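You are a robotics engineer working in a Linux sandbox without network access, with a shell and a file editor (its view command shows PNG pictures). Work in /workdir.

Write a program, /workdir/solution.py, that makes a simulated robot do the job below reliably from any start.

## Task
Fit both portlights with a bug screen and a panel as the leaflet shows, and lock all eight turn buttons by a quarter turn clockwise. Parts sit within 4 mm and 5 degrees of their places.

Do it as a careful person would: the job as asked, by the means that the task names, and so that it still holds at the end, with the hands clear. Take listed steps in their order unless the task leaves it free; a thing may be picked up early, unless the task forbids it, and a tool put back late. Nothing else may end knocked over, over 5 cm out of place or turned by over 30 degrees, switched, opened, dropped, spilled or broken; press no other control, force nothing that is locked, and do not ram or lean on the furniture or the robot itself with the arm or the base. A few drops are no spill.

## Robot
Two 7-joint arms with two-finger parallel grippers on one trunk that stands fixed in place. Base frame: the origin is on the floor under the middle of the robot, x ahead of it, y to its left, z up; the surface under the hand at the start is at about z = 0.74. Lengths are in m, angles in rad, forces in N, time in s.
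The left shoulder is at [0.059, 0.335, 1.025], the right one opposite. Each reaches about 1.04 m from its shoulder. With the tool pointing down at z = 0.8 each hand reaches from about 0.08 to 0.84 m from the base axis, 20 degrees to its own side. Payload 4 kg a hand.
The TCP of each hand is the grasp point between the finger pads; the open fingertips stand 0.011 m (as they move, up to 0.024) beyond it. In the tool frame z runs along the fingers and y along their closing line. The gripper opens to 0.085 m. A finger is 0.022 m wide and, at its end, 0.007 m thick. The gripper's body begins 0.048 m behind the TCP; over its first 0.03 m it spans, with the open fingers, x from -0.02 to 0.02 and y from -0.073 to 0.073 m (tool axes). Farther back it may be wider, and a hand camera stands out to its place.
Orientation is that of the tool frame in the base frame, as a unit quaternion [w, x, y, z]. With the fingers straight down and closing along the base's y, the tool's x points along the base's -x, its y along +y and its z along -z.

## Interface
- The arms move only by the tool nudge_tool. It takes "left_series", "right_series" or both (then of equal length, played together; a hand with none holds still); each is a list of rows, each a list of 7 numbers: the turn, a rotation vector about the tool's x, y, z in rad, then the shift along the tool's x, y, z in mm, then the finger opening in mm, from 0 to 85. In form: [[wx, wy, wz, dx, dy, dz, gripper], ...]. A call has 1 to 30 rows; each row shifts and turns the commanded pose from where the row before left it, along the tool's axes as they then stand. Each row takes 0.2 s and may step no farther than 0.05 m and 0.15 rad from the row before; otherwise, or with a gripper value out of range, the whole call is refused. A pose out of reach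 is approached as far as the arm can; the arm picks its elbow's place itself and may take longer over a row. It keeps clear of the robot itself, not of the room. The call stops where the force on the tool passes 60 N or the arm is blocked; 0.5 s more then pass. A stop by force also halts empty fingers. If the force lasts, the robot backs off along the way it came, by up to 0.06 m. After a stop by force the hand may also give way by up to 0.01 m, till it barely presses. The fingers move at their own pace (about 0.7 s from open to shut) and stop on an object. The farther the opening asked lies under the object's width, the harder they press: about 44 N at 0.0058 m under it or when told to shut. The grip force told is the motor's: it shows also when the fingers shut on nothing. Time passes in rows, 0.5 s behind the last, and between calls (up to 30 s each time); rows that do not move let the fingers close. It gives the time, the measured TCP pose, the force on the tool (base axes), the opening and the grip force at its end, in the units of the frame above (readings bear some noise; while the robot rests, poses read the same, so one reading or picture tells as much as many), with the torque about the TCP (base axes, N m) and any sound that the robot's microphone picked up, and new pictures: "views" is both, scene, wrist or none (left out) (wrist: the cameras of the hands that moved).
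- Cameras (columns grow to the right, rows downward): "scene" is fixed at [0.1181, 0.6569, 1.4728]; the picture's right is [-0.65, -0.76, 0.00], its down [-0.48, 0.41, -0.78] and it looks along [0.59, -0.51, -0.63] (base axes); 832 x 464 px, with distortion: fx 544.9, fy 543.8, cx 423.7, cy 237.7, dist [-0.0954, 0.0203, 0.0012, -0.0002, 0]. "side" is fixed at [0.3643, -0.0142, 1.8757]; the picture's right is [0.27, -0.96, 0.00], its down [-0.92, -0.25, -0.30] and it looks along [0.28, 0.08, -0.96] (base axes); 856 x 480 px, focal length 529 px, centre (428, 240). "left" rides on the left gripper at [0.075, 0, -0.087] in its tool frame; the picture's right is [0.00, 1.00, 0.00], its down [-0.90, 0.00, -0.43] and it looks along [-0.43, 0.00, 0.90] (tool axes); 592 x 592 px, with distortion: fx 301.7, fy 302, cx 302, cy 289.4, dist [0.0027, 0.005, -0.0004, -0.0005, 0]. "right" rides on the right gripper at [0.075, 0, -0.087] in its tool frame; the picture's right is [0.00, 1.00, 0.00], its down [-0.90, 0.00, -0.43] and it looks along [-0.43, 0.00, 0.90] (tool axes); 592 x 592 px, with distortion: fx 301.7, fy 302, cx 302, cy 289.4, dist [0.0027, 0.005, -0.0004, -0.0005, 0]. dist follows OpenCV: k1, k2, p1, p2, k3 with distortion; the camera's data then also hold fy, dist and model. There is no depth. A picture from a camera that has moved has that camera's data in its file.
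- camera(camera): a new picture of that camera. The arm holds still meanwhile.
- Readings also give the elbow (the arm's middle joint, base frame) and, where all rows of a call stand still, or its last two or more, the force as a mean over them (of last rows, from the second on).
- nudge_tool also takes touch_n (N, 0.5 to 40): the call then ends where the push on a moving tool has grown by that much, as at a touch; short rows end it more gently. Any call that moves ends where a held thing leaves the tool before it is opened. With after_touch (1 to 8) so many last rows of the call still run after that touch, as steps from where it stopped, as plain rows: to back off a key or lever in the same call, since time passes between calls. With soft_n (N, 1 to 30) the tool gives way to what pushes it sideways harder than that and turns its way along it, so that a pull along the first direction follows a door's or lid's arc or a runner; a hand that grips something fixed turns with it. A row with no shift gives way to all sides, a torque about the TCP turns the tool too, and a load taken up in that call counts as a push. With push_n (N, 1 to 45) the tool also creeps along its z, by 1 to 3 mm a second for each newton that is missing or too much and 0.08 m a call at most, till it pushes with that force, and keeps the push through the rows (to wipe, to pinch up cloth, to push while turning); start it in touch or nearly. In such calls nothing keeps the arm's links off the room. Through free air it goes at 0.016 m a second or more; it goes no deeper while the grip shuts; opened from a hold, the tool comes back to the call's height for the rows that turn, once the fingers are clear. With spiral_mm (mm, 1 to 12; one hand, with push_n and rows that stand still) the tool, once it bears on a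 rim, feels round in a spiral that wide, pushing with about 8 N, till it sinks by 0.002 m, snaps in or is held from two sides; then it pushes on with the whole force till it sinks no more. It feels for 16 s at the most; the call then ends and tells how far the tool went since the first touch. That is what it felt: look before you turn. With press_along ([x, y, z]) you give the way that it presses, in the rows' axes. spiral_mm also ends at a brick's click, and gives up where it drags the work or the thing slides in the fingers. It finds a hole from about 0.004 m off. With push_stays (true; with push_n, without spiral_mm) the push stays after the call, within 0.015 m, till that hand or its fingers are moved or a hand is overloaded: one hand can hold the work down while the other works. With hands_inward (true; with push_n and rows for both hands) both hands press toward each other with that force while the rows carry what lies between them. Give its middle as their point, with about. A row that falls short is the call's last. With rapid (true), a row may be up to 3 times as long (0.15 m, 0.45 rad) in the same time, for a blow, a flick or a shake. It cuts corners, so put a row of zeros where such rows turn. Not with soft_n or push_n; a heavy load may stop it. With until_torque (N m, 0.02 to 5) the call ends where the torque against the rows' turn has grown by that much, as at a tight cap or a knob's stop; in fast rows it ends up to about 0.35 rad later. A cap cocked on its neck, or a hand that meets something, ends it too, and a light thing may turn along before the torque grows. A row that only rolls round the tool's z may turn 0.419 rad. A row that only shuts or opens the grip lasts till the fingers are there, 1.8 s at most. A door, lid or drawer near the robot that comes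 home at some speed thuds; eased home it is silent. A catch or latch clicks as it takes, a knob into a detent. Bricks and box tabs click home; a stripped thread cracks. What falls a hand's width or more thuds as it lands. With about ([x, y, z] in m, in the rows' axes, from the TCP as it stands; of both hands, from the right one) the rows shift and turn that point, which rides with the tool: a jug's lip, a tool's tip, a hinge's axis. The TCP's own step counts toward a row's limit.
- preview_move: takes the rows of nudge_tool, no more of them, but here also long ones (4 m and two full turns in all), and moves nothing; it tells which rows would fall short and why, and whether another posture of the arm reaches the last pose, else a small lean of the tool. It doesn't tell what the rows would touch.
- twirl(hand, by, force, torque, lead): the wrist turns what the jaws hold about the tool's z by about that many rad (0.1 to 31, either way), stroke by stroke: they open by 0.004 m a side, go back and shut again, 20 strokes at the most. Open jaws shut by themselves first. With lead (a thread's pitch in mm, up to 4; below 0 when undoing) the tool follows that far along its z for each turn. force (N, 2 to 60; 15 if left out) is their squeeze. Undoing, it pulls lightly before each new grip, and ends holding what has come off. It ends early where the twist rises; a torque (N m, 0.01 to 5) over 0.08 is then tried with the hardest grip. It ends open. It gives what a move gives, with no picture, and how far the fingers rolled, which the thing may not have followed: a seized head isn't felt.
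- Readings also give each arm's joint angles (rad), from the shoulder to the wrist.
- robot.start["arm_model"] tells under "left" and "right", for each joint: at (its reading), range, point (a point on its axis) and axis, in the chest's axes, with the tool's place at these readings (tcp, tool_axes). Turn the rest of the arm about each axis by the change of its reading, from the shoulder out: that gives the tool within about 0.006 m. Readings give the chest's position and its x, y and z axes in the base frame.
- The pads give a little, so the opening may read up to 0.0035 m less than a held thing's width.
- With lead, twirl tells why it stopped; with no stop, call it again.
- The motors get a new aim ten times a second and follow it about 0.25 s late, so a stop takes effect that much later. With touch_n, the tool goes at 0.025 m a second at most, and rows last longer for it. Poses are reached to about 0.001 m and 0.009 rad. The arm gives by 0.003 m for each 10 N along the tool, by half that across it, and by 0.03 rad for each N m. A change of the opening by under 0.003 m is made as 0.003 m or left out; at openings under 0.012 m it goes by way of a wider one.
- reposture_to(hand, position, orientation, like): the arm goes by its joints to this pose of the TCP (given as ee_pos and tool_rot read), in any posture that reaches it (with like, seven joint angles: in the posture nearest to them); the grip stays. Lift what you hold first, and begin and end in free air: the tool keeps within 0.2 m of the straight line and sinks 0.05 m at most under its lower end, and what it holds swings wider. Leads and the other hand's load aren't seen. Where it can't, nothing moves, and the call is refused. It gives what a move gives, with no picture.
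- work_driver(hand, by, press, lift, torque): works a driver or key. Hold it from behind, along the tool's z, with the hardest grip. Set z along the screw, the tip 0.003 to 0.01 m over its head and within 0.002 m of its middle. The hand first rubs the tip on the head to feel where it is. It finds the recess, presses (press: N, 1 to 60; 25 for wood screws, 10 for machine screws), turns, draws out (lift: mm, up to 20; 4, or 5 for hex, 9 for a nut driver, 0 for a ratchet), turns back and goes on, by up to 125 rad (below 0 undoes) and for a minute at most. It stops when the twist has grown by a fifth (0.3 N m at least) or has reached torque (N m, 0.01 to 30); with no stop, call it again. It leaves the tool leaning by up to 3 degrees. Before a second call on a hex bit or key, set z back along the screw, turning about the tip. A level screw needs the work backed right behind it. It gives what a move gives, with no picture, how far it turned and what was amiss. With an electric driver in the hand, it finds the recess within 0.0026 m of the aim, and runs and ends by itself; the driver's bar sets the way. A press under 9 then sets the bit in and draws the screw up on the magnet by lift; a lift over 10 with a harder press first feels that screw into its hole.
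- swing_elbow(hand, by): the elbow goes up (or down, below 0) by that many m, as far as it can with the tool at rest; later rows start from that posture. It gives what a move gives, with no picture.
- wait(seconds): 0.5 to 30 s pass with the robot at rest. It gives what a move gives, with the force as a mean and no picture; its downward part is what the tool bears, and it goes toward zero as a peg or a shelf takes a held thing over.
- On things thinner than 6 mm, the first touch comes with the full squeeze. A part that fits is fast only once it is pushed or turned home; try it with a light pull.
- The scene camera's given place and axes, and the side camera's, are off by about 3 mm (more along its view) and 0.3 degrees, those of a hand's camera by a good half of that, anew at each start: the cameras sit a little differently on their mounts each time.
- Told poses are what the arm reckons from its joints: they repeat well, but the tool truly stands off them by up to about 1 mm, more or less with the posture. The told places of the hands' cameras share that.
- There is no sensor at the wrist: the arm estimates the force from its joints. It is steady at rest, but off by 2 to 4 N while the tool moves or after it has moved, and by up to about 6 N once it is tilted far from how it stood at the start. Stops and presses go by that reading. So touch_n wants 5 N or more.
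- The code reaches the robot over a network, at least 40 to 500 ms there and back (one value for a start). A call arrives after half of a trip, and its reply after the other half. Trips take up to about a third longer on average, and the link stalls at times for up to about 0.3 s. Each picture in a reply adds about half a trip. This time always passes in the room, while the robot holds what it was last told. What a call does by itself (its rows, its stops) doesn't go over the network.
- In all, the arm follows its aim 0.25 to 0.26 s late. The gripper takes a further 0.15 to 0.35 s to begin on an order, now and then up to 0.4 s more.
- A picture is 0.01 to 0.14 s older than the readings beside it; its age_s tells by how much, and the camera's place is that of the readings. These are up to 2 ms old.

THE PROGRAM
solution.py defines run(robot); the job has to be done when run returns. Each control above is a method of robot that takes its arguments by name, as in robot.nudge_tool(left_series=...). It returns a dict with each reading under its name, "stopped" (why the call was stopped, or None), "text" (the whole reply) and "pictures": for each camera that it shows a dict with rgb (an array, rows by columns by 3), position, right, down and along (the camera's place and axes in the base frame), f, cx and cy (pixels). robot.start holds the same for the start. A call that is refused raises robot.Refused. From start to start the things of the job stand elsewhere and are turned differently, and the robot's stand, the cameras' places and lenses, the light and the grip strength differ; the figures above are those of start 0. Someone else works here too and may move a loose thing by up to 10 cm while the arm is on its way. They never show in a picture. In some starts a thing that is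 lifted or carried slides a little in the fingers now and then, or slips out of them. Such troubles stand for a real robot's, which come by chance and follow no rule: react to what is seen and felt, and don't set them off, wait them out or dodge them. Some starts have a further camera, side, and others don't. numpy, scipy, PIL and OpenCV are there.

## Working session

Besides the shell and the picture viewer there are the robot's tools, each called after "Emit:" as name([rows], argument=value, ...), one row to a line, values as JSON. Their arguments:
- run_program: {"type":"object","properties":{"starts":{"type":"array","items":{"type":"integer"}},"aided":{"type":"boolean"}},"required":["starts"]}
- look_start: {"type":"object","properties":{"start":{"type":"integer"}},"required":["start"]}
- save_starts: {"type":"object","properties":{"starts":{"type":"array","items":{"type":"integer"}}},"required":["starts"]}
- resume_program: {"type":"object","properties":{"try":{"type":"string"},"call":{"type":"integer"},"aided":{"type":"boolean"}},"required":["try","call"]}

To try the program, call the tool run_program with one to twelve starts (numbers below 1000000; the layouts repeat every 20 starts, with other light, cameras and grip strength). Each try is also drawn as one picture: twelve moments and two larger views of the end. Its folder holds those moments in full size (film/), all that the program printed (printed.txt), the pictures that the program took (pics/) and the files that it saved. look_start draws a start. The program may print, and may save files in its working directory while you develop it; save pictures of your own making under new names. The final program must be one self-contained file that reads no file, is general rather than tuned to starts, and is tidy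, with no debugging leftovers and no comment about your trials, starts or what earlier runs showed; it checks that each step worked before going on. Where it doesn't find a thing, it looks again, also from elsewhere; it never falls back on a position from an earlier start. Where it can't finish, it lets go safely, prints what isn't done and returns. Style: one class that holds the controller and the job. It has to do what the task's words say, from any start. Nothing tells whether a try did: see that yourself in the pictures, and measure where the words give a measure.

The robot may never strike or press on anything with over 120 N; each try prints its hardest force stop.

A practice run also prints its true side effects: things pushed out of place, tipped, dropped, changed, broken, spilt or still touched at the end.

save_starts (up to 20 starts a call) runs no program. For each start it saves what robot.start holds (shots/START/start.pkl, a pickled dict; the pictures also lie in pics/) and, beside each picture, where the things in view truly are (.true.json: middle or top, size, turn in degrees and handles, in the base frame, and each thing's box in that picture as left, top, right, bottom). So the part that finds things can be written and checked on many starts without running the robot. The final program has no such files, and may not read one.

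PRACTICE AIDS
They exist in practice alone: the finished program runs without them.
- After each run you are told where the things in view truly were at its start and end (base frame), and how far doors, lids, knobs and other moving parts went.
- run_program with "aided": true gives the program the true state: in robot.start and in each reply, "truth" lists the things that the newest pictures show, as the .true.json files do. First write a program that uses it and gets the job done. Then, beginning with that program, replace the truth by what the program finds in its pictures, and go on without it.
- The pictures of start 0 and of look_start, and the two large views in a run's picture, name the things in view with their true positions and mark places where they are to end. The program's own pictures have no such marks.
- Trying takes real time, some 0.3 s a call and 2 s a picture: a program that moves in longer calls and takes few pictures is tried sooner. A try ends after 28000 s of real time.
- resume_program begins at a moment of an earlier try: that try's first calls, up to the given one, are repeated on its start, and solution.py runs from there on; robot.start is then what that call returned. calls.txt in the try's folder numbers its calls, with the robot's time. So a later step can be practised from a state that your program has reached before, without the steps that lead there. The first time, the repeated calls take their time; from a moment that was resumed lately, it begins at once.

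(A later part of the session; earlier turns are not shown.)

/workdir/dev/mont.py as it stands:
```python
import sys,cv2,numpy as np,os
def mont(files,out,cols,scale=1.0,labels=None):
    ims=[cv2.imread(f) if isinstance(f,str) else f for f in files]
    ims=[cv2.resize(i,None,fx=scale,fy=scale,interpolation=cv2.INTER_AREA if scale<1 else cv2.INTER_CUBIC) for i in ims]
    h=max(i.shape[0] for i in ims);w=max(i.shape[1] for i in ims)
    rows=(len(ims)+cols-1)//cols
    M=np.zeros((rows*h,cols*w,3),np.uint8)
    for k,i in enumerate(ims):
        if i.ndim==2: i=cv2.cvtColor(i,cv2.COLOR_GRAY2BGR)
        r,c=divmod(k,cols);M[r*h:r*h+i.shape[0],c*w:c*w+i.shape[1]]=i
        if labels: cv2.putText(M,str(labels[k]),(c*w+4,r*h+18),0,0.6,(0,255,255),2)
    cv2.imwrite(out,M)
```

View /workdir/dev/m1.png

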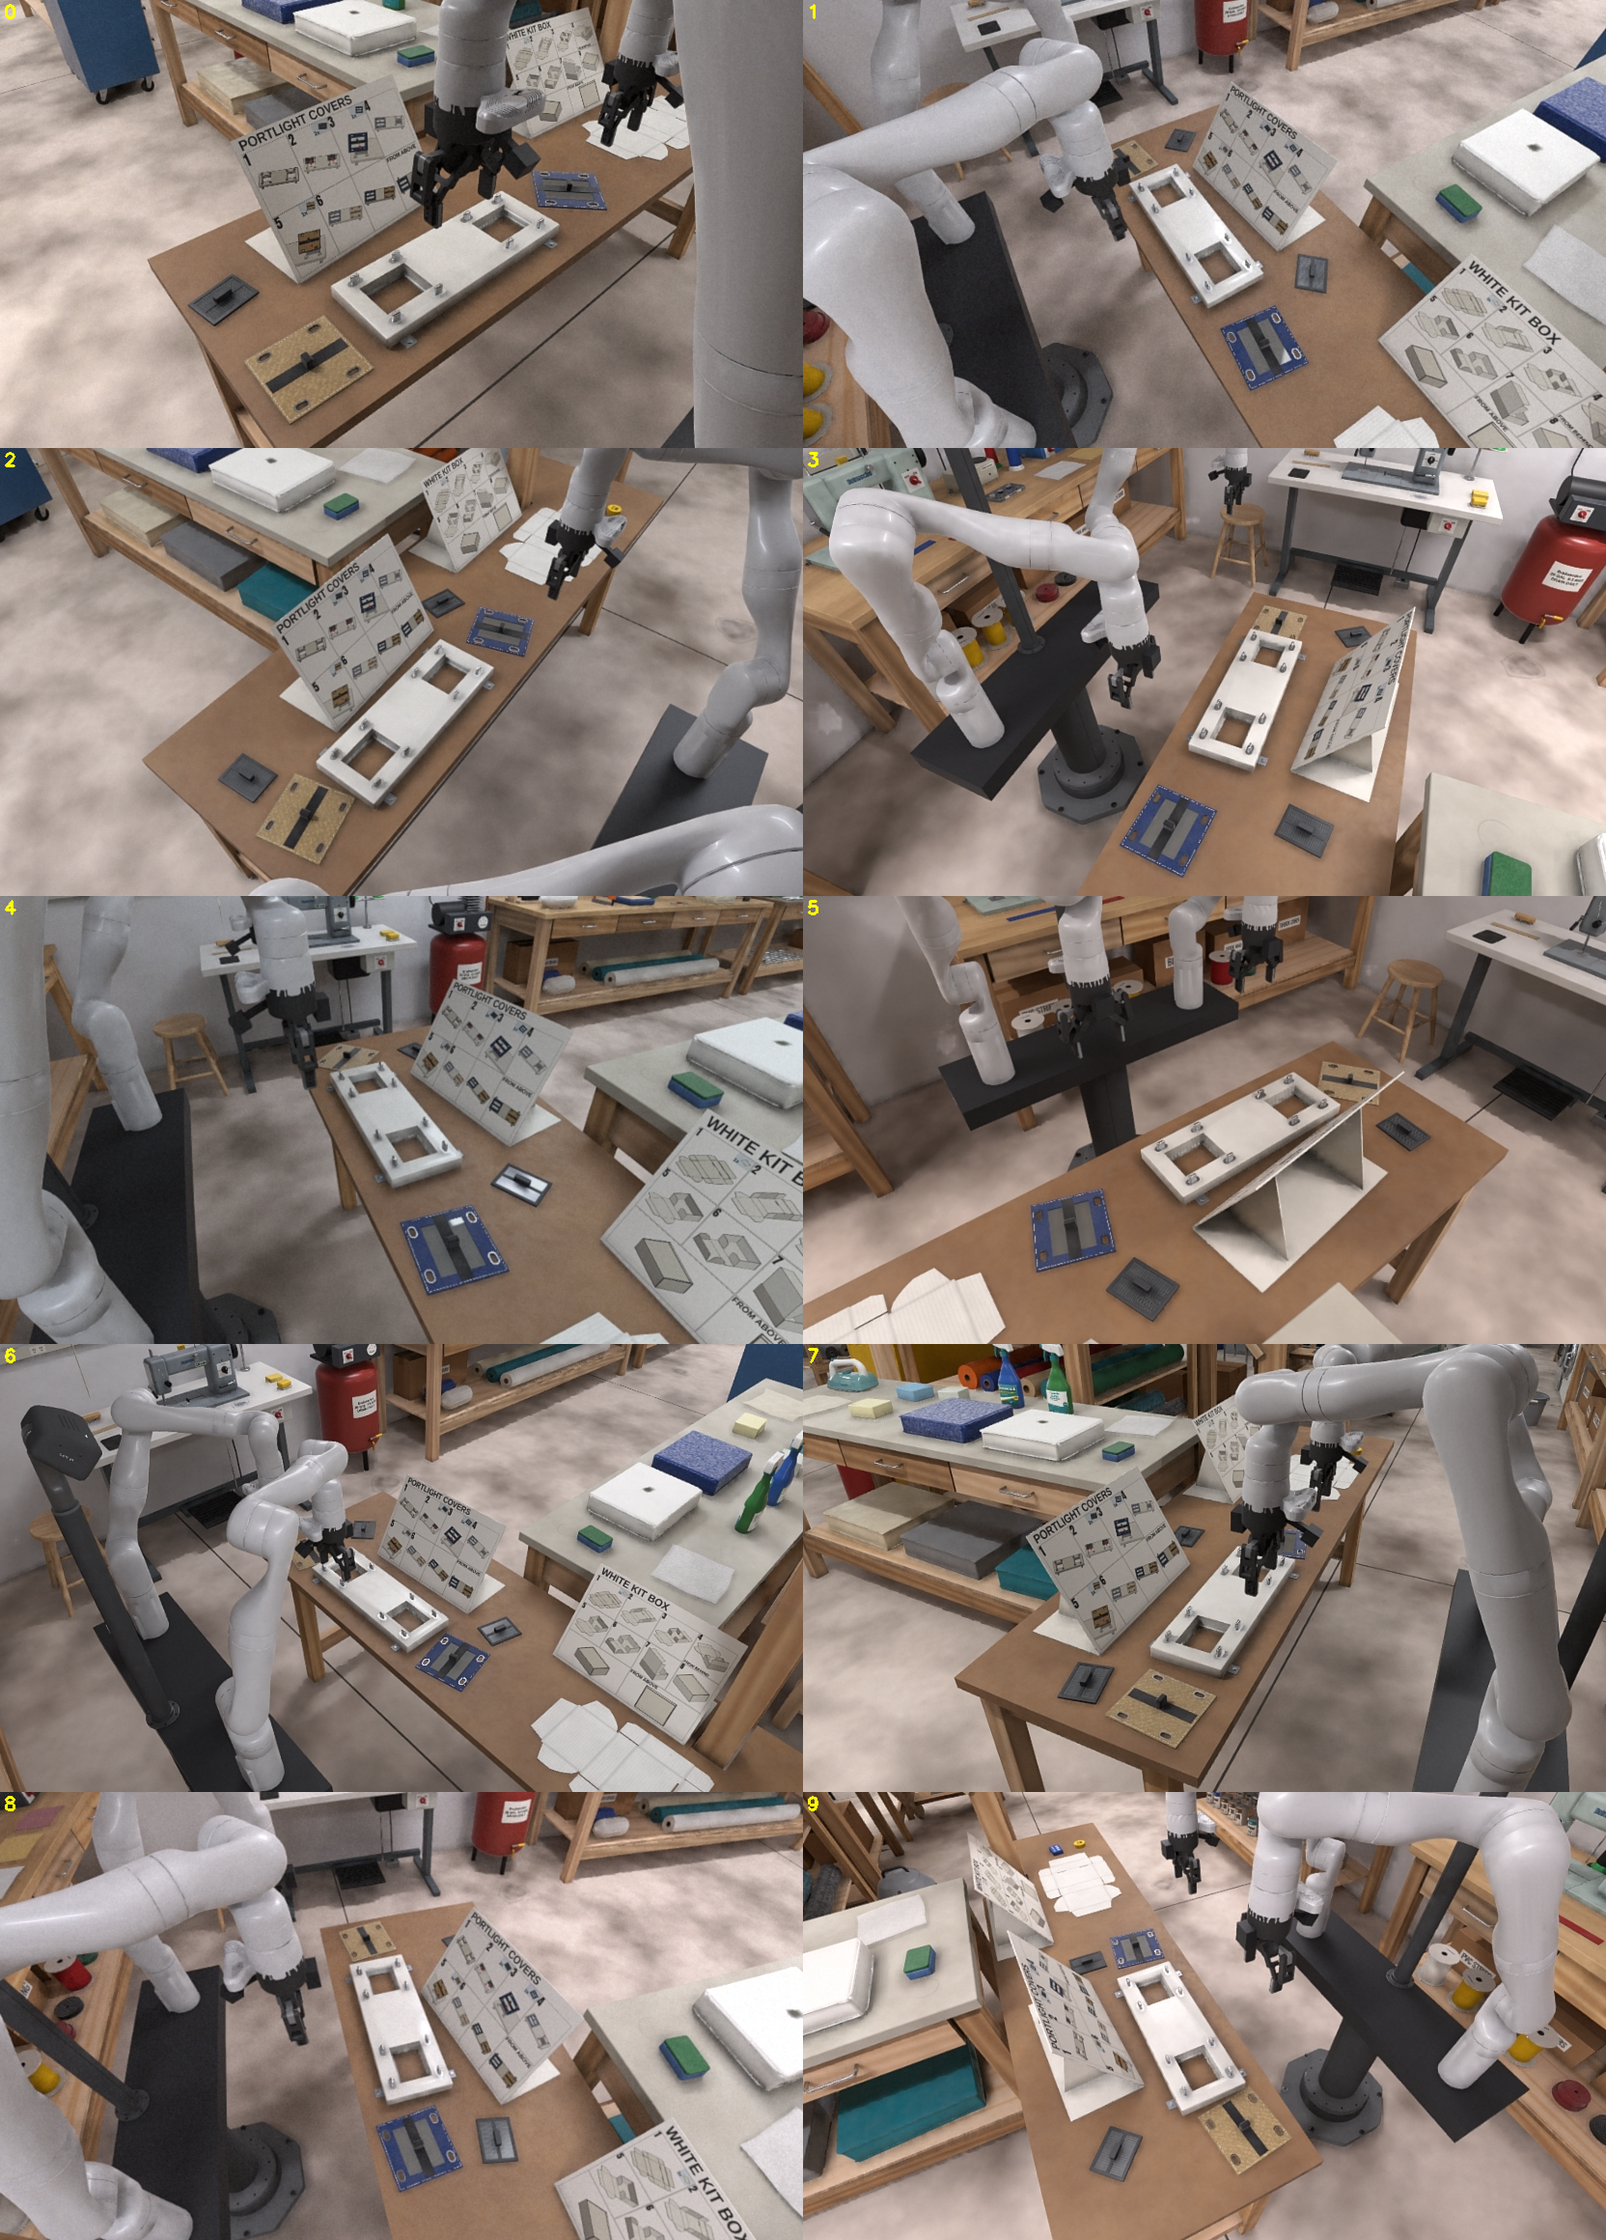

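View /workdir/dev/m2.png

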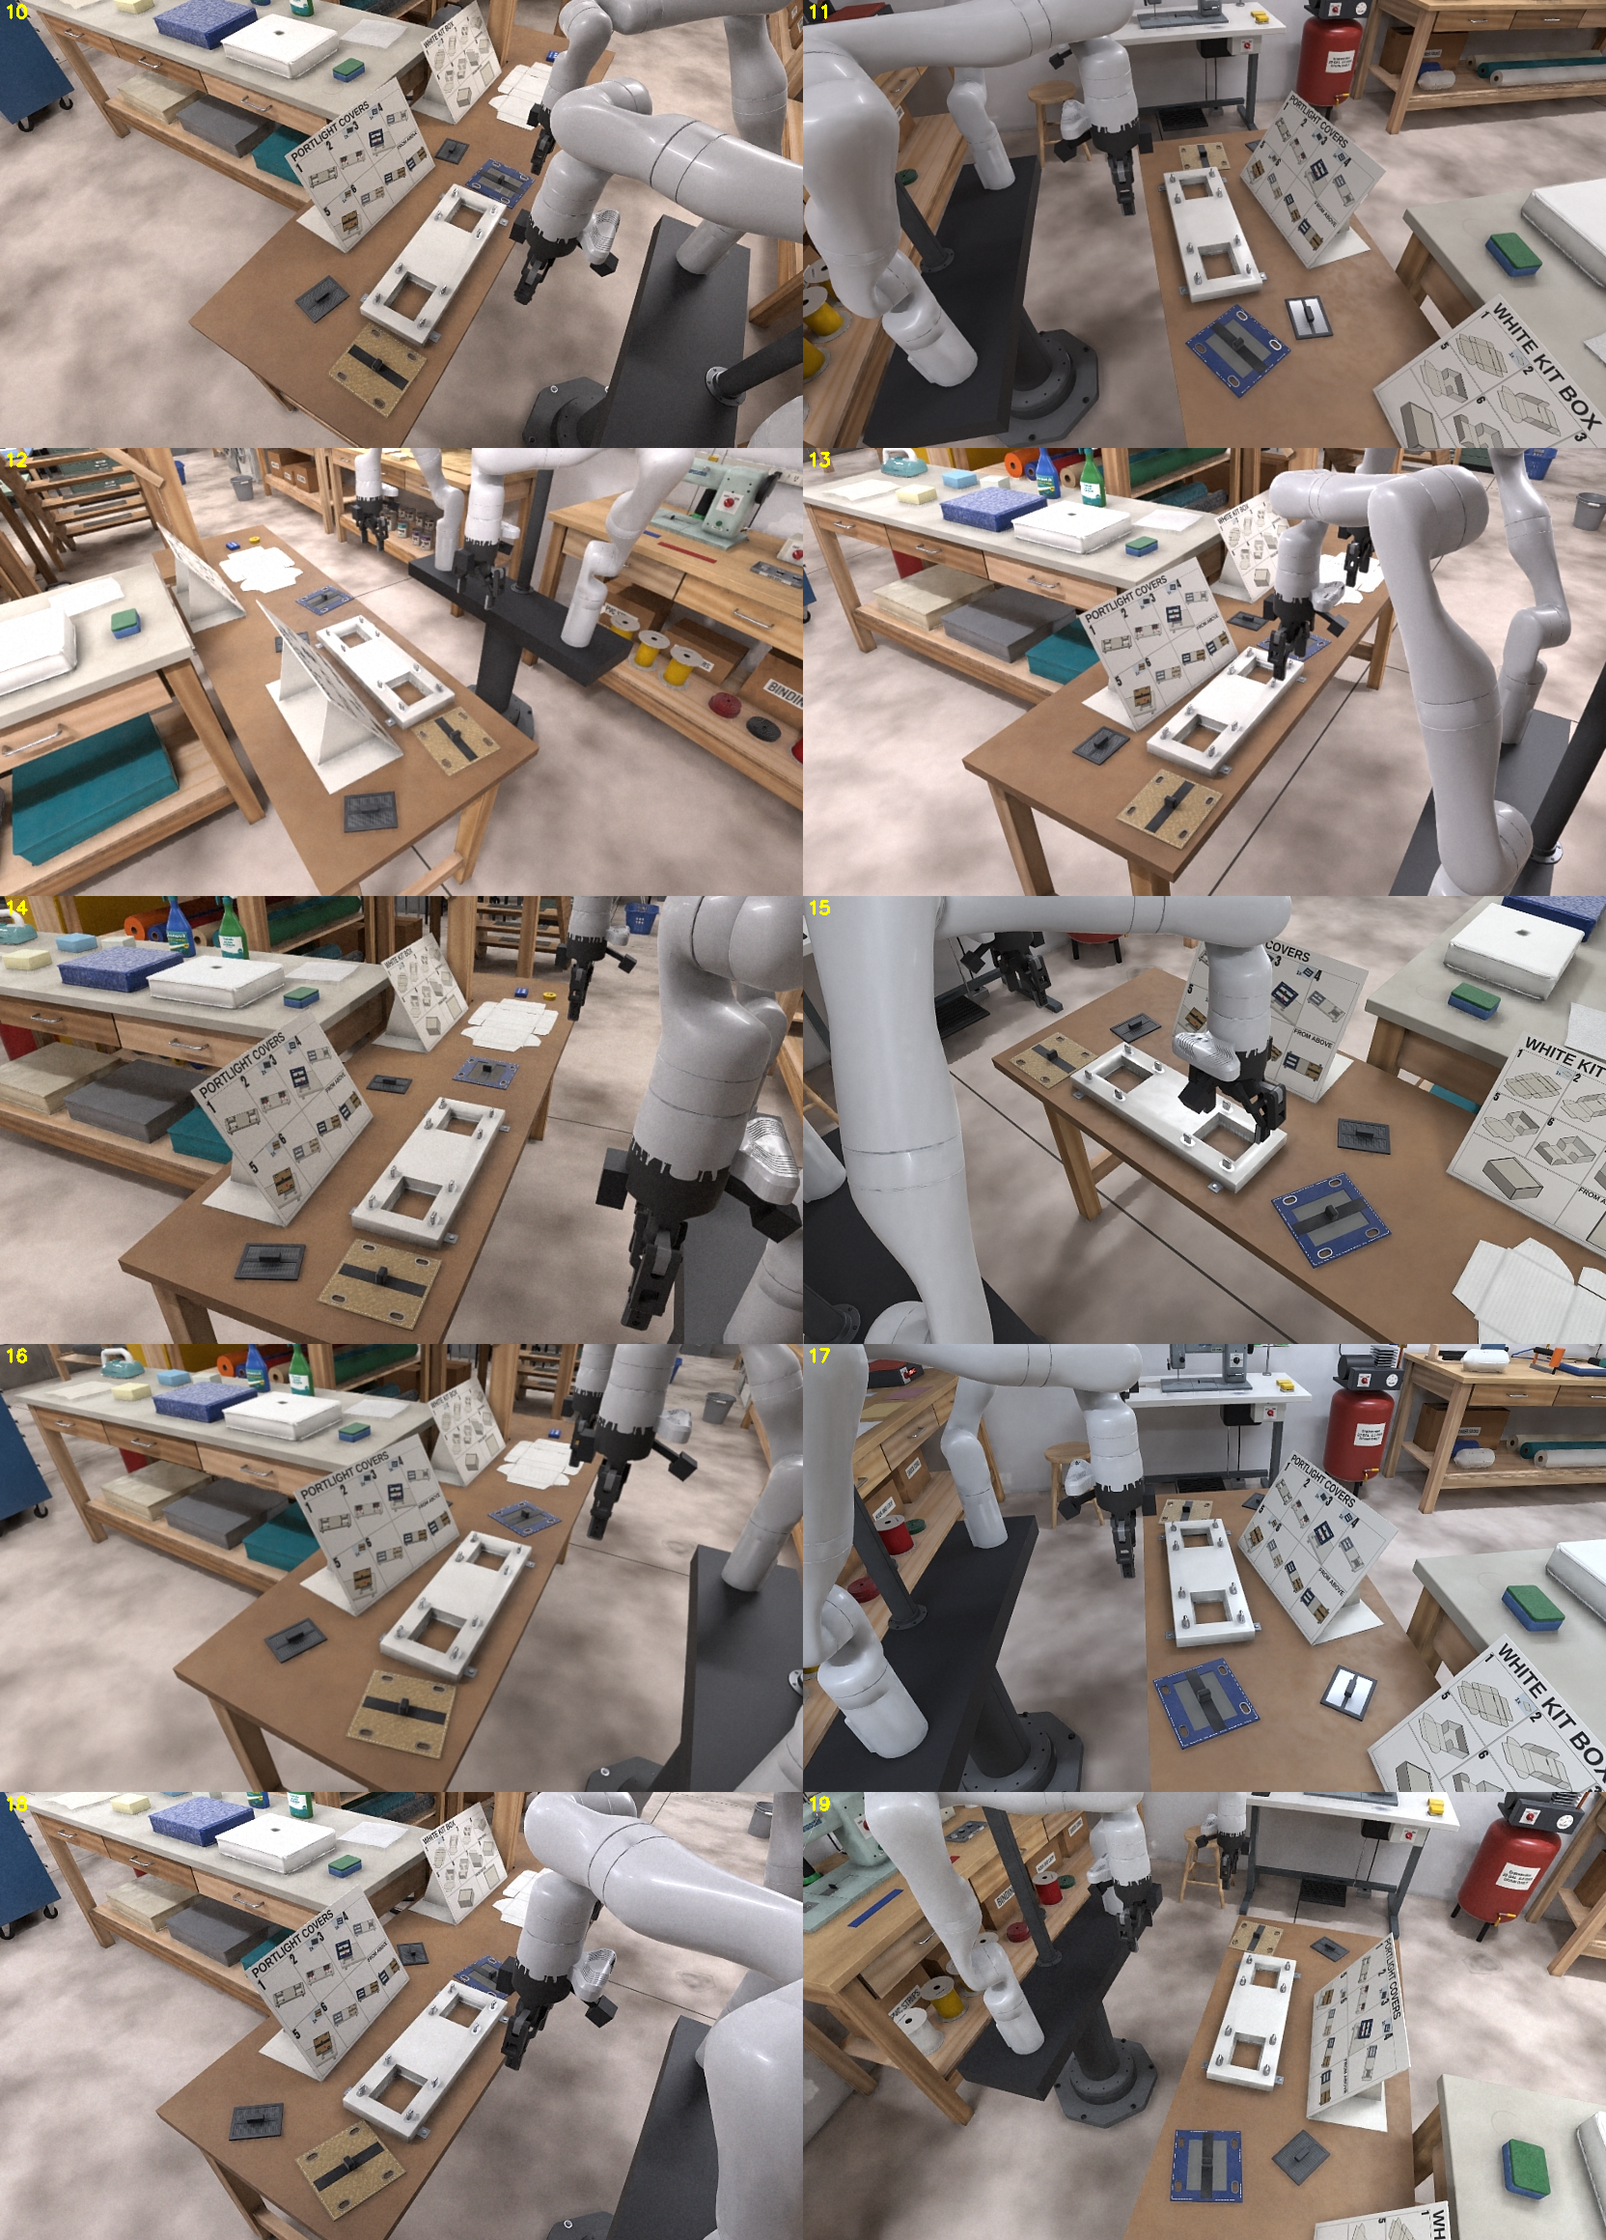

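```bash
cd /workdir; cat > dev/lib.py <<'E'
import numpy as np, cv2, pickle
from scipy.spatial.transform import Rotation as Rot
DOWN=np.array([[-1.,0,0],[0,1,0],[0,0,-1]])
def Rz(a): return Rot.from_rotvec([0,0,a]).as_matrix()
def Ry(a): return Rot.from_rotvec([0,a,0]).as_matrix()
def Rx(a): return Rot.from_rotvec([a,0,0]).as_matrix()
class Bot:
    def __init__(s,robot):
        s.r=robot; s.last=robot.start; s.grip={'left':85,'right':85}; s.log=[]
    def pose(s,h):
        q=s.last[h+'_tool_rot']
        return np.array(s.last[h+'_ee_pos']),Rot.from_quat([q[1],q[2],q[3],q[0]]).as_matrix()
    def rows(s,p0,R0,p1,R1,g,step=0.04,ang=0.13):
        w=Rot.from_matrix(R0.T@R1).as_rotvec()
        n=max(1,int(np.ceil(max(np.linalg.norm(p1-p0)/step,np.linalg.norm(w)/ang))))
        out=[];R=R0
        for i in range(n):
            out.append([*(w/n),*(R.T@(p1-p0)/n*1000),g]);R=R@Rot.from_rotvec(w/n).as_matrix()
        return [[float(x) for x in r] for r in out]
    def go(s,h,p,R,g=None,step=0.04,ang=0.13,**kw):
        if g is not None: s.grip[h]=g
        p0,R0=s.pose(h);p=np.array(p,float)
        rows=s.rows(p0,R0,p,R,s.grip[h],step,ang)
        for i in range(0,len(rows),30):
            s.last=s.r.nudge_tool(**{h+'_series':rows[i:i+30]},**kw)
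        p1,R1=s.pose(h)
        print(h,'t',s.last['time_s'],'to',np.round(p,4),'err mm',np.round((p1-p)*1000,1),'rot',np.round(Rot.from_matrix(R1@R.T).as_rotvec(),4),'F',s.last[h+'_force'],'w',s.last[h+'_gripper_width'],s.last[h+'_grasp_force'],'q',s.last[h+'_joint angles'],s.last['stopped'])
        return s.last
    def snap(s,h,name=''):
        r=s.r.camera(camera=h)
        s.log.append((name,h,r))
        pickle.dump(s.log,open('log.pkl','wb'))
        return r
E
cat dev/lib.py > solution.py; cat >> solution.py <<'E'
def run(robot):
    b=Bot(robot)
    R=Ry(-0.75)@DOWN
    for y,z in ((0.15,0.93),):
        b.go('left',[0.60,y,z+0.05],R)
        r=b.snap('left','leaf')
        print(r.keys()); print(r['text'])
    for y,z,x in ((0.29,0.93,0.76),(0.19,0.93,0.76),(0.09,0.93,0.76),(-0.0,0.93,0.76),(-0.0,0.86,0.72),(0.09,0.86,0.72),(0.19,0.86,0.72),(0.29,0.86,0.72)):
        b.go('left',[x,y,z],Ry(-0.95)@DOWN)
        b.snap('left','leaf')
    b.go('left',[0.64,0.22,0.95],DOWN)
    b.snap('left','port')
    b.go('left',[0.70,0.22,0.85],Ry(0.3)@DOWN)
    b.snap('left','port')
    b.go('left',[0.70,0.43,0.87],Ry(0.3)@DOWN)
    b.snap('left','panel')
    b.go('left',[0.87,0.47,0.84],DOWN)
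    b.snap('left','screen')
    b.go('right',[0.72,-0.33,0.87],Ry(0.3)@DOWN)
    b.snap('right','panel')
    b.go('right',[0.90,-0.26,0.84],DOWN)
    b.snap('right','screen')
    b.go('right',[0.96,-0.26,0.84],DOWN)
    b.snap('right','screen')
E
```

```text
(no output)
```

Emit:
run_program(starts=[0])

```text
start 0: the program ran to its end; ended at 34 s after 32 calls; force stops 0; side effects: none; picture: runs/002_start0/film.png
truly, at the start (base frame, m): bug screen middle [0.872, 0.474, 0.75], turned 102.0 degrees; blue window panel middle [0.664, -0.331, 0.753], turned 45.0 degrees; bug screen middle [0.966, -0.261, 0.75], turned -133.0 degrees; beige shade panel middle [0.636, 0.433, 0.753], turned -91.0 degrees; sixth portlight turn button middle [0.599, -0.13, 0.782], turned to 0.0 degrees (shut 0.0, open 90.0); fifth portlight turn button middle [0.599, -0.03, 0.782], turned to 0.0 degrees (shut 0.0, open 90.0); eighth portlight turn button middle [0.721, -0.13, 0.782], turned to 0.0 degrees (shut 0.0, open 90.0); first portlight turn button middle [0.599, 0.27, 0.782], turned to 0.0 degrees (shut 0.0, open 90.0); second portlight turn button middle [0.599, 0.17, 0.782], turned to 0.0 degrees (shut 0.0, open 90.0); seventh portlight turn button middle [0.721, -0.03, 0.782], turned to 0.0 degrees (shut 0.0, open 90.0); third portlight turn button middle [0.721, 0.27, 0.782], turned to 0.0 degrees (shut 0.0, open 90.0); fourth portlight turn button middle [0.721, 0.17, 0.782], turned to 0.0 degrees (shut 0.0, open 90.0)
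truly, at the end (base frame, m): bug screen middle [0.872, 0.474, 0.75], turned 102.0 degrees; blue window panel middle [0.664, -0.331, 0.753], turned 45.0 degrees; bug screen middle [0.966, -0.261, 0.75], turned -133.0 degrees; beige shade panel middle [0.636, 0.433, 0.753], turned -91.0 degrees; third portlight turn button middle [0.721, 0.27, 0.782], turned to 0.0 degrees (shut 0.0, open 90.0); first portlight turn button middle [0.599, 0.27, 0.782], turned to 0.0 degrees (shut 0.0, open 90.0); fourth portlight turn button middle [0.721, 0.17, 0.782], turned to 0.0 degrees (shut 0.0, open 90.0); eighth portlight turn button middle [0.721, -0.13, 0.782], turned to 0.0 degrees (shut 0.0, open 90.0); second portlight turn button middle [0.599, 0.17, 0.782], turned to 0.0 degrees (shut 0.0, open 90.0); sixth portlight turn button middle [0.599, -0.13, 0.782], turned to 0.0 degrees (shut 0.0, open 90.0); seventh portlight turn button middle [0.721, -0.03, 0.782], turned to 0.0 degrees (shut 0.0, open 90.0); portlight leaflet middle [0.929, 0.144, 0.873], turned -84.0 degrees; fifth portlight turn button middle [0.599, -0.03, 0.782], turned to 0.0 degrees (shut 0.0, open 90.0); white kit box lid flap middle [0.71, -0.596, 0.741], turned to 0.0 degrees (shut 90.0, open 0.0); white kit box lid middle [0.71, -0.68, 0.741], turned to 0.0 degrees (shut 90.0, open 0.0); white kit box left lid wing middle [0.608, -0.677, 0.741], turned to 0.0 degrees (shut 90.0, open 0.0)
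truly, parts that move: sixth portlight turn button turns from 0 (shut) to 90 (open) degrees: 0 at the start, 0 to 0 on the way, 0 at the end; fifth portlight turn button turns from 0 (shut) to 90 (open) degrees: 0 at the start, 0 to 0 on the way, 0 at the end; eighth portlight turn button turns from 0 (shut) to 90 (open) degrees: 0 at the start, 0 to 0 on the way, 0 at the end; first portlight turn button turns from 0 (shut) to 90 (open) degrees: 0 at the start, 0 to 0 on the way, 0 at the end; second portlight turn button turns from 0 (shut) to 90 (open) degrees: 0 at the start, 0 to 0 on the way, 0 at the end; seventh portlight turn button turns from 0 (shut) to 90 (open) degrees: 0 at the start, 0 to 0 on the way, 0 at the end; third portlight turn button turns from 0 (shut) to 90 (open) degrees: 0 at the start, 0 to 0 on the way, 0 at the end; fourth portlight turn button turns from 0 (shut) to 90 (open) degrees: 0 at the start, 0 to 0 on the way, 0 at the end
, 1.747] None
left t 7.0 to [0.76 0.19 0.93] err mm [ 0.1 -0.3 -0.4] rot [0.0045 0.0003 0.0001] F [-2.2, 1.5, -0.6] w 0.0853 0.0 q [0.876, 0.871, 0.949, 1.775, 0.897, -0.353, 1.646] None
left t 8.7 to [0.76 0.09 0.93] err mm [-1.2 -0.3  0.5] rot [0.0045 0.0003 0.0001] F [-2.9, 1.5, -1.8] w 0.0853 0.1 q [0.944, 0.857, 0.77, 1.628, 0.944, -0.061, 1.543] None
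left t 10.4 to [ 0.76 -0.    0.93] err mm [0.6 0.6 0. ] rot [-0.008   0.0003 -0.0019] F [-2.0, 1.9, -0.4] w 0.0853 0.2 q [0.916, 0.876, 0.525, 1.429, 0.929, 0.216, 1.564] None
left t 12.1 to [ 0.72 -0.    0.86] err mm [0.  0.1 0.1] rot [-0.0045 -0.0014  0.0044] F [-1.7, 2.3, -0.9] w 0.0853 0.0 q [1.162, 1.065, 0.869, 1.59, 0.885, -0.03, 1.319] None
left t 13.9 to [0.72 0.09 0.86] err mm [ 0.  -0.1  1.2] rot [ 0.001   0.0057 -0.0062] F [-2.0, 0.0, -0.7] w 0.0853 0.0 q [1.157, 1.119, 1.098, 1.791, 0.806, -0.37, 1.395] None
left t 15.6 to [0.72 0.19 0.86] err mm [-0.8 -0.3  0.6] rot [ 0.0063 -0.0014  0.001 ] F [-3.2, 1.0, -0.2] w 0.0853 0.1 q [1.049, 1.173, 1.225, 1.943, 0.724, -0.667, 1.531] None
left t 17.3 to [0.72 0.29 0.86] err mm [ 0.1  0.4 -1.6] rot [-0.0018 -0.0014  0.0036] F [-2.0, 0.8, -1.4] w 0.0853 0.1 q [0.843, 1.196, 1.265, 2.016, 0.709, -0.927, 1.663] None
left t 20.6 to [0.64 0.22 0.95] err mm [-0.4 -0.1  0.3] rot [ 0.    -0.004  0.002] F [-0.4, 1.0, 0.8] w 0.0853 0.1 q [0.682, 0.993, 1.304, 1.101, 2.197, -1.616, 0.354] None
left t 23.1 to [0.7  0.22 0.85] err mm [-7.4 -0.3 11.4] rot [ 0.0037 -0.0332 -0.0026] F [0.0, 0.6, -0.3] w 0.0853 0.1 q [0.176, 1.363, 1.094, 0.035, 2.014, -2.026, -0.155] None
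left t 25.3 to [0.7  0.43 0.87] err mm [ -4.6 -70.2  -4.4] rot [-0.0026 -0.019  -0.0037] F [-0.3, -0.5, -0.9] w 0.0853 0.0 q [-0.014, 1.36, 1.215, 0.042, 1.95, -2.049, 0.063] None
left t 27.1 to [0.87 0.47 0.84] err mm [-173.  -109.1   25.8] rot [-0.002   0.2747 -0.004 ] F [-0.4, -0.8, -0.5] w 0.0853 0.0 q [-0.019, 1.36, 1.215, 0.031, 1.948, -2.046, 0.058] None
right t 30.2 to [ 0.72 -0.33  0.87] err mm [-25.6  16.   17.8] rot [ 0.     -0.0352  0.    ] F [0.2, -1.9, 1.3] w 0.0853 0.1 q [-0.003, 1.325, -0.651, 0.103, 0.62, 2.0, 3.077] None
right t 32.3 to [ 0.9  -0.26  0.84] err mm [-203.6  -53.4   45.6] rot [0.002  0.2629 0.    ] F [0.7, -0.7, 1.1] w 0.0853 0.1 q [-0.003, 1.339, -0.862, 0.091, 0.827, 2.004, 3.07] None
right t 33.6 to [ 0.96 -0.26  0.84] err mm [-263.6  -53.4   45.8] rot [0.002  0.2629 0.    ] F [0.8, -0.6, 1.1] w 0.0853 0.1 q [-0.003, 1.339, -0.86, 0.089, 0.827, 2.004, 3.07] None
```

```bash
cd /workdir; ls runs/002_start0 runs/002_start0/pics; head -c 2500 runs/002_start0/printed.txt; cat runs/002_start0/calls.txt | head -10 | cut -c1-300; cd dev;  python3 -c "
from mont import *
import glob
f=sorted(glob.glob('../runs/002_start0/pics/*.png'))
print(f)
"
```

```text
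runs/002_start0:
calls.txt
film
film.png
log.pkl
pics
printed.txt
solution.py

runs/002_start0/pics:
000_left.json
000_left.png
000_right.json
000_right.png
000_scene.json
000_scene.png
000_side.json
000_side.png
002_left.json
002_left.png
005_left.json
005_left.png
007_left.json
007_left.png
009_left.json
009_left.png
012_left.json
012_left.png
014_left.json
014_left.png
016_left.json
016_left.png
019_left.json
019_left.png
021_left.json
021_left.png
024_left.json
024_left.png
026_left.json
026_left.png
028_left.json
028_left.png
031_left.json
031_left.png
033_right.json
033_right.png
036_right.json
036_right.png
038_right.json
038_right.png
left t 2.4 to [0.6  0.15 0.98] err mm [-0.1  0.3 -0.7] rot [0.     0.0027 0.    ] F [-2.3, 1.6, -0.3] w 0.0853 0.0 q [0.618, 0.349, 0.159, 1.97, 1.089, 0.305, 1.681] None
dict_keys(['stopped', 'text', 'taken', 'pictures'])
taken
left t 5.2 to [0.76 0.29 0.93] err mm [0.8 0.6 1.6] rot [ 0.     -0.0059  0.    ] F [-1.9, 1.0, -1.3] w 0.0853 0.1 q [0.714, 0.876, 1.025, 1.848, 0.902, -0.592, 1.747] None
left t 7.0 to [0.76 0.19 0.93] err mm [ 0.1 -0.3 -0.4] rot [0.0045 0.0003 0.0001] F [-2.2, 1.5, -0.6] w 0.0853 0.0 q [0.876, 0.871, 0.949, 1.775, 0.897, -0.353, 1.646] None
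left t 8.7 to [0.76 0.09 0.93] err mm [-1.2 -0.3  0.5] rot [0.0045 0.0003 0.0001] F [-2.9, 1.5, -1.8] w 0.0853 0.1 q [0.944, 0.857, 0.77, 1.628, 0.944, -0.061, 1.543] None
left t 10.4 to [ 0.76 -0.    0.93] err mm [0.6 0.6 0. ] rot [-0.008   0.0003 -0.0019] F [-2.0, 1.9, -0.4] w 0.0853 0.2 q [0.916, 0.876, 0.525, 1.429, 0.929, 0.216, 1.564] None
left t 12.1 to [ 0.72 -0.    0.86] err mm [0.  0.1 0.1] rot [-0.0045 -0.0014  0.0044] F [-1.7, 2.3, -0.9] w 0.0853 0.0 q [1.162, 1.065, 0.869, 1.59, 0.885, -0.03, 1.319] None
left t 13.9 to [0.72 0.09 0.86] err mm [ 0.  -0.1  1.2] rot [ 0.001   0.0057 -0.0062] F [-2.0, 0.0, -0.7] w 0.0853 0.0 q [1.157, 1.119, 1.098, 1.791, 0.806, -0.37, 1.395] None
left t 15.6 to [0.72 0.19 0.86] err mm [-0.8 -0.3  0.6] rot [ 0.0063 -0.0014  0.001 ] F [-3.2, 1.0, -0.2] w 0.0853 0.1 q [1.049, 1.173, 1.225, 1.943, 0.724, -0.667, 1.531] None
left t 17.3 to [0.72 0.29 0.86] err mm [ 0.1  0.4 -1.6] rot [-0.0018 -0.0014  0.0036] F [-2.0, 0.8, -1.4] w 0.0853 0.1 q [0.843, 1.196, 1.265, 2.016, 0.709, -0.927, 1.663] None
left t 20.6 to [0.64 0.22 0.95] err mm [-0.4 -0.1  0.3] rot [ 0.    -0.004  0.002] F [-0.4, 1.0, 0.8] w 0.0853 0.1 q [0.682, 0.993, 1.304, 1.101, 2.197, -1.616, 0.354] None
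left t 23.1 to [0.7  0.22 0.85] err mm [-7.4 -0.3 11.4] rot [ 0.0037 -0.0332 -0.0026] F [0.0, 0.6, -0.3] w 0.0853 0.1 q [0.176, 1.363, 1.094, 0.035, 2.014, -2.026, -0.155] None
left t 25.3 to [0.7  0.43 0.87] err mm [ -4.6 -70.2  -4.4] rot [-0.0026 -0.019  -0.0037] F [-0.3, -0.5, -0.9] w 0.0853 0.0 q [-0.014, 1.36, 1.215, 0.042, 1.95, -2.049, 0.063] None
left t 27.1 to [0.87 0.47 0.84] err mm [-173.  -109.1   25.8] rot [-0.002   0.2747 -0.004 ] F [-0.4, -0.8, -0.5] w 0.0853 0.0 q [-0.019, 1.36, 1.215, 0.031, 1.948, -2.046, 0.058] None
right t 30.2 to [ 0.72 -0.33  0.87] err mm [-25.6  16.   17.8] rot [ 0.     -0.0352  0.    ] F [0.2, -1.9, 1.3] w 0.0853 0.1 q [-0.003, 1.325, -0.651, 0.103, 1 2.4 s nudge_tool
2 2.6 s camera
3 5.2 s nudge_tool
4 5.5 s camera
5 7.0 s nudge_tool
6 7.2 s camera
7 8.7 s nudge_tool
8 8.9 s camera
9 10.4 s nudge_tool
10 10.6 s camera
['../runs/002_start0/pics/000_left.png', '../runs/002_start0/pics/000_right.png', '../runs/002_start0/pics/000_scene.png', '../runs/002_start0/pics/000_side.png', '../runs/002_start0/pics/002_left.png', '../runs/002_start0/pics/005_left.png', '../runs/002_start0/pics/007_left.png', '../runs/002_start0/pics/009_left.png', '../runs/002_start0/pics/012_left.png', '../runs/002_start0/pics/014_left.png', '../runs/002_start0/pics/016_left.png', '../runs/002_start0/pics/019_left.png', '../runs/002_start0/pics/021_left.png', '../runs/002_start0/pics/024_left.png', '../runs/002_start0/pics/026_left.png', '../runs/002_start0/pics/028_left.png', '../runs/002_start0/pics/031_left.png', '../runs/002_start0/pics/033_right.png', '../runs/002_start0/pics/036_right.png', '../runs/002_start0/pics/038_right.png']
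```

```bash
cd /workdir/dev;  python3 -c "
from mont import *
import glob
f=sorted(glob.glob('../runs/002_start0/pics/*.png'))[4:]
ims=[cv2.imread(x)[::-1,::-1][150:] for x in f[:9]]
mont(ims,'m1.png',3,1)
"
```

```text
(no output)
```

View /workdir/dev/m1.png

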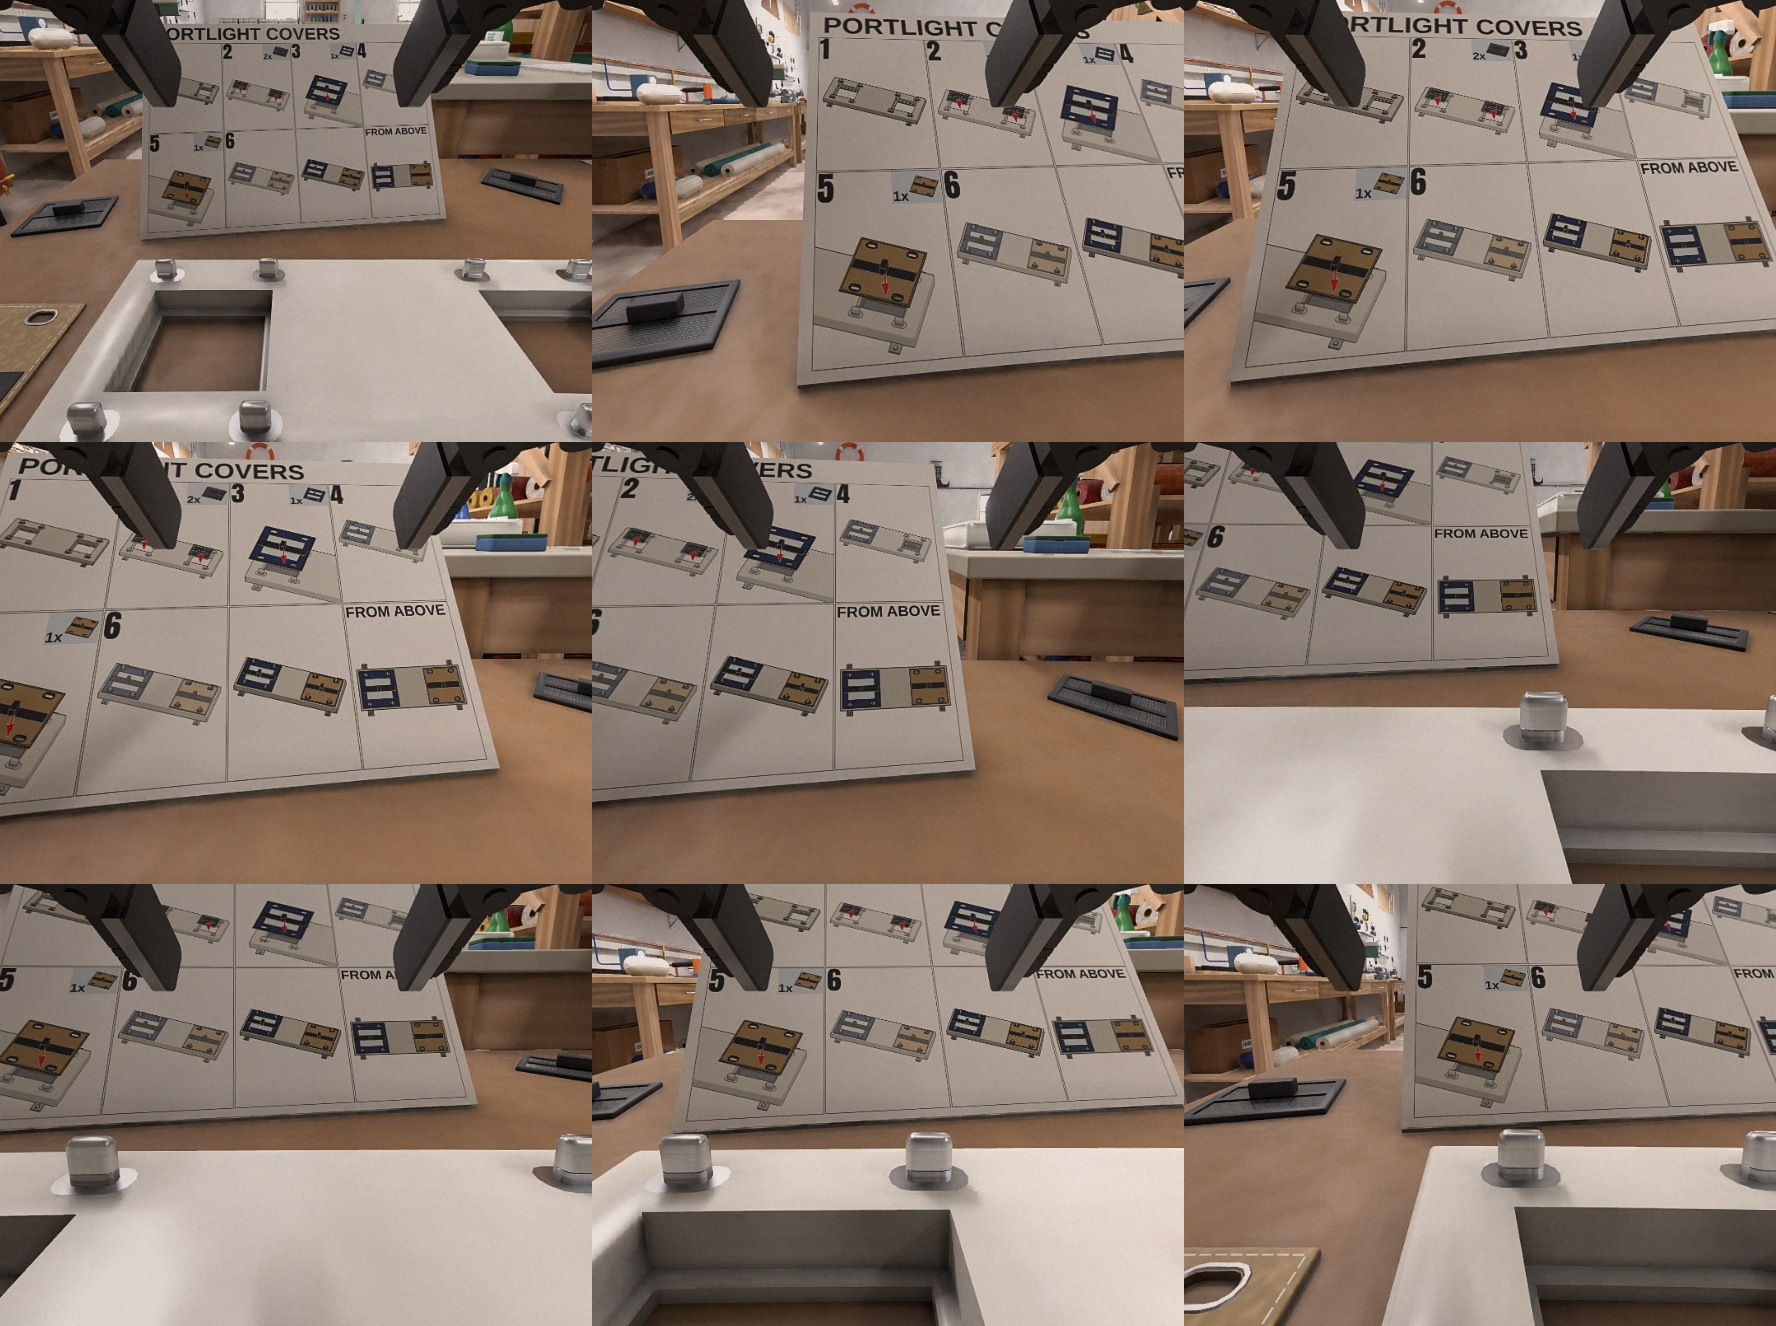

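```bash
cd /workdir/dev;  python3 -c "
from mont import *
import glob
f=sorted(glob.glob('../runs/002_start0/pics/*.png'))[4:]
ims=[cv2.imread(x)[::-1,::-1] for x in f]
a=ims[4][150+20:150+320,0:400]; b=ims[2][150+30:150+370,50:592]
a=cv2.resize(a,None,fx=3,fy=3,interpolation=cv2.INTER_CUBIC);b=cv2.resize(b,None,fx=2.4,fy=2.4,interpolation=cv2.INTER_CUBIC)
mont([a,b],'m1.png',1,1)
mont([ims[i] for i in (9,10,11,12,13,14)],'m2.png',3,1)
"
```

```text
(no output)
```

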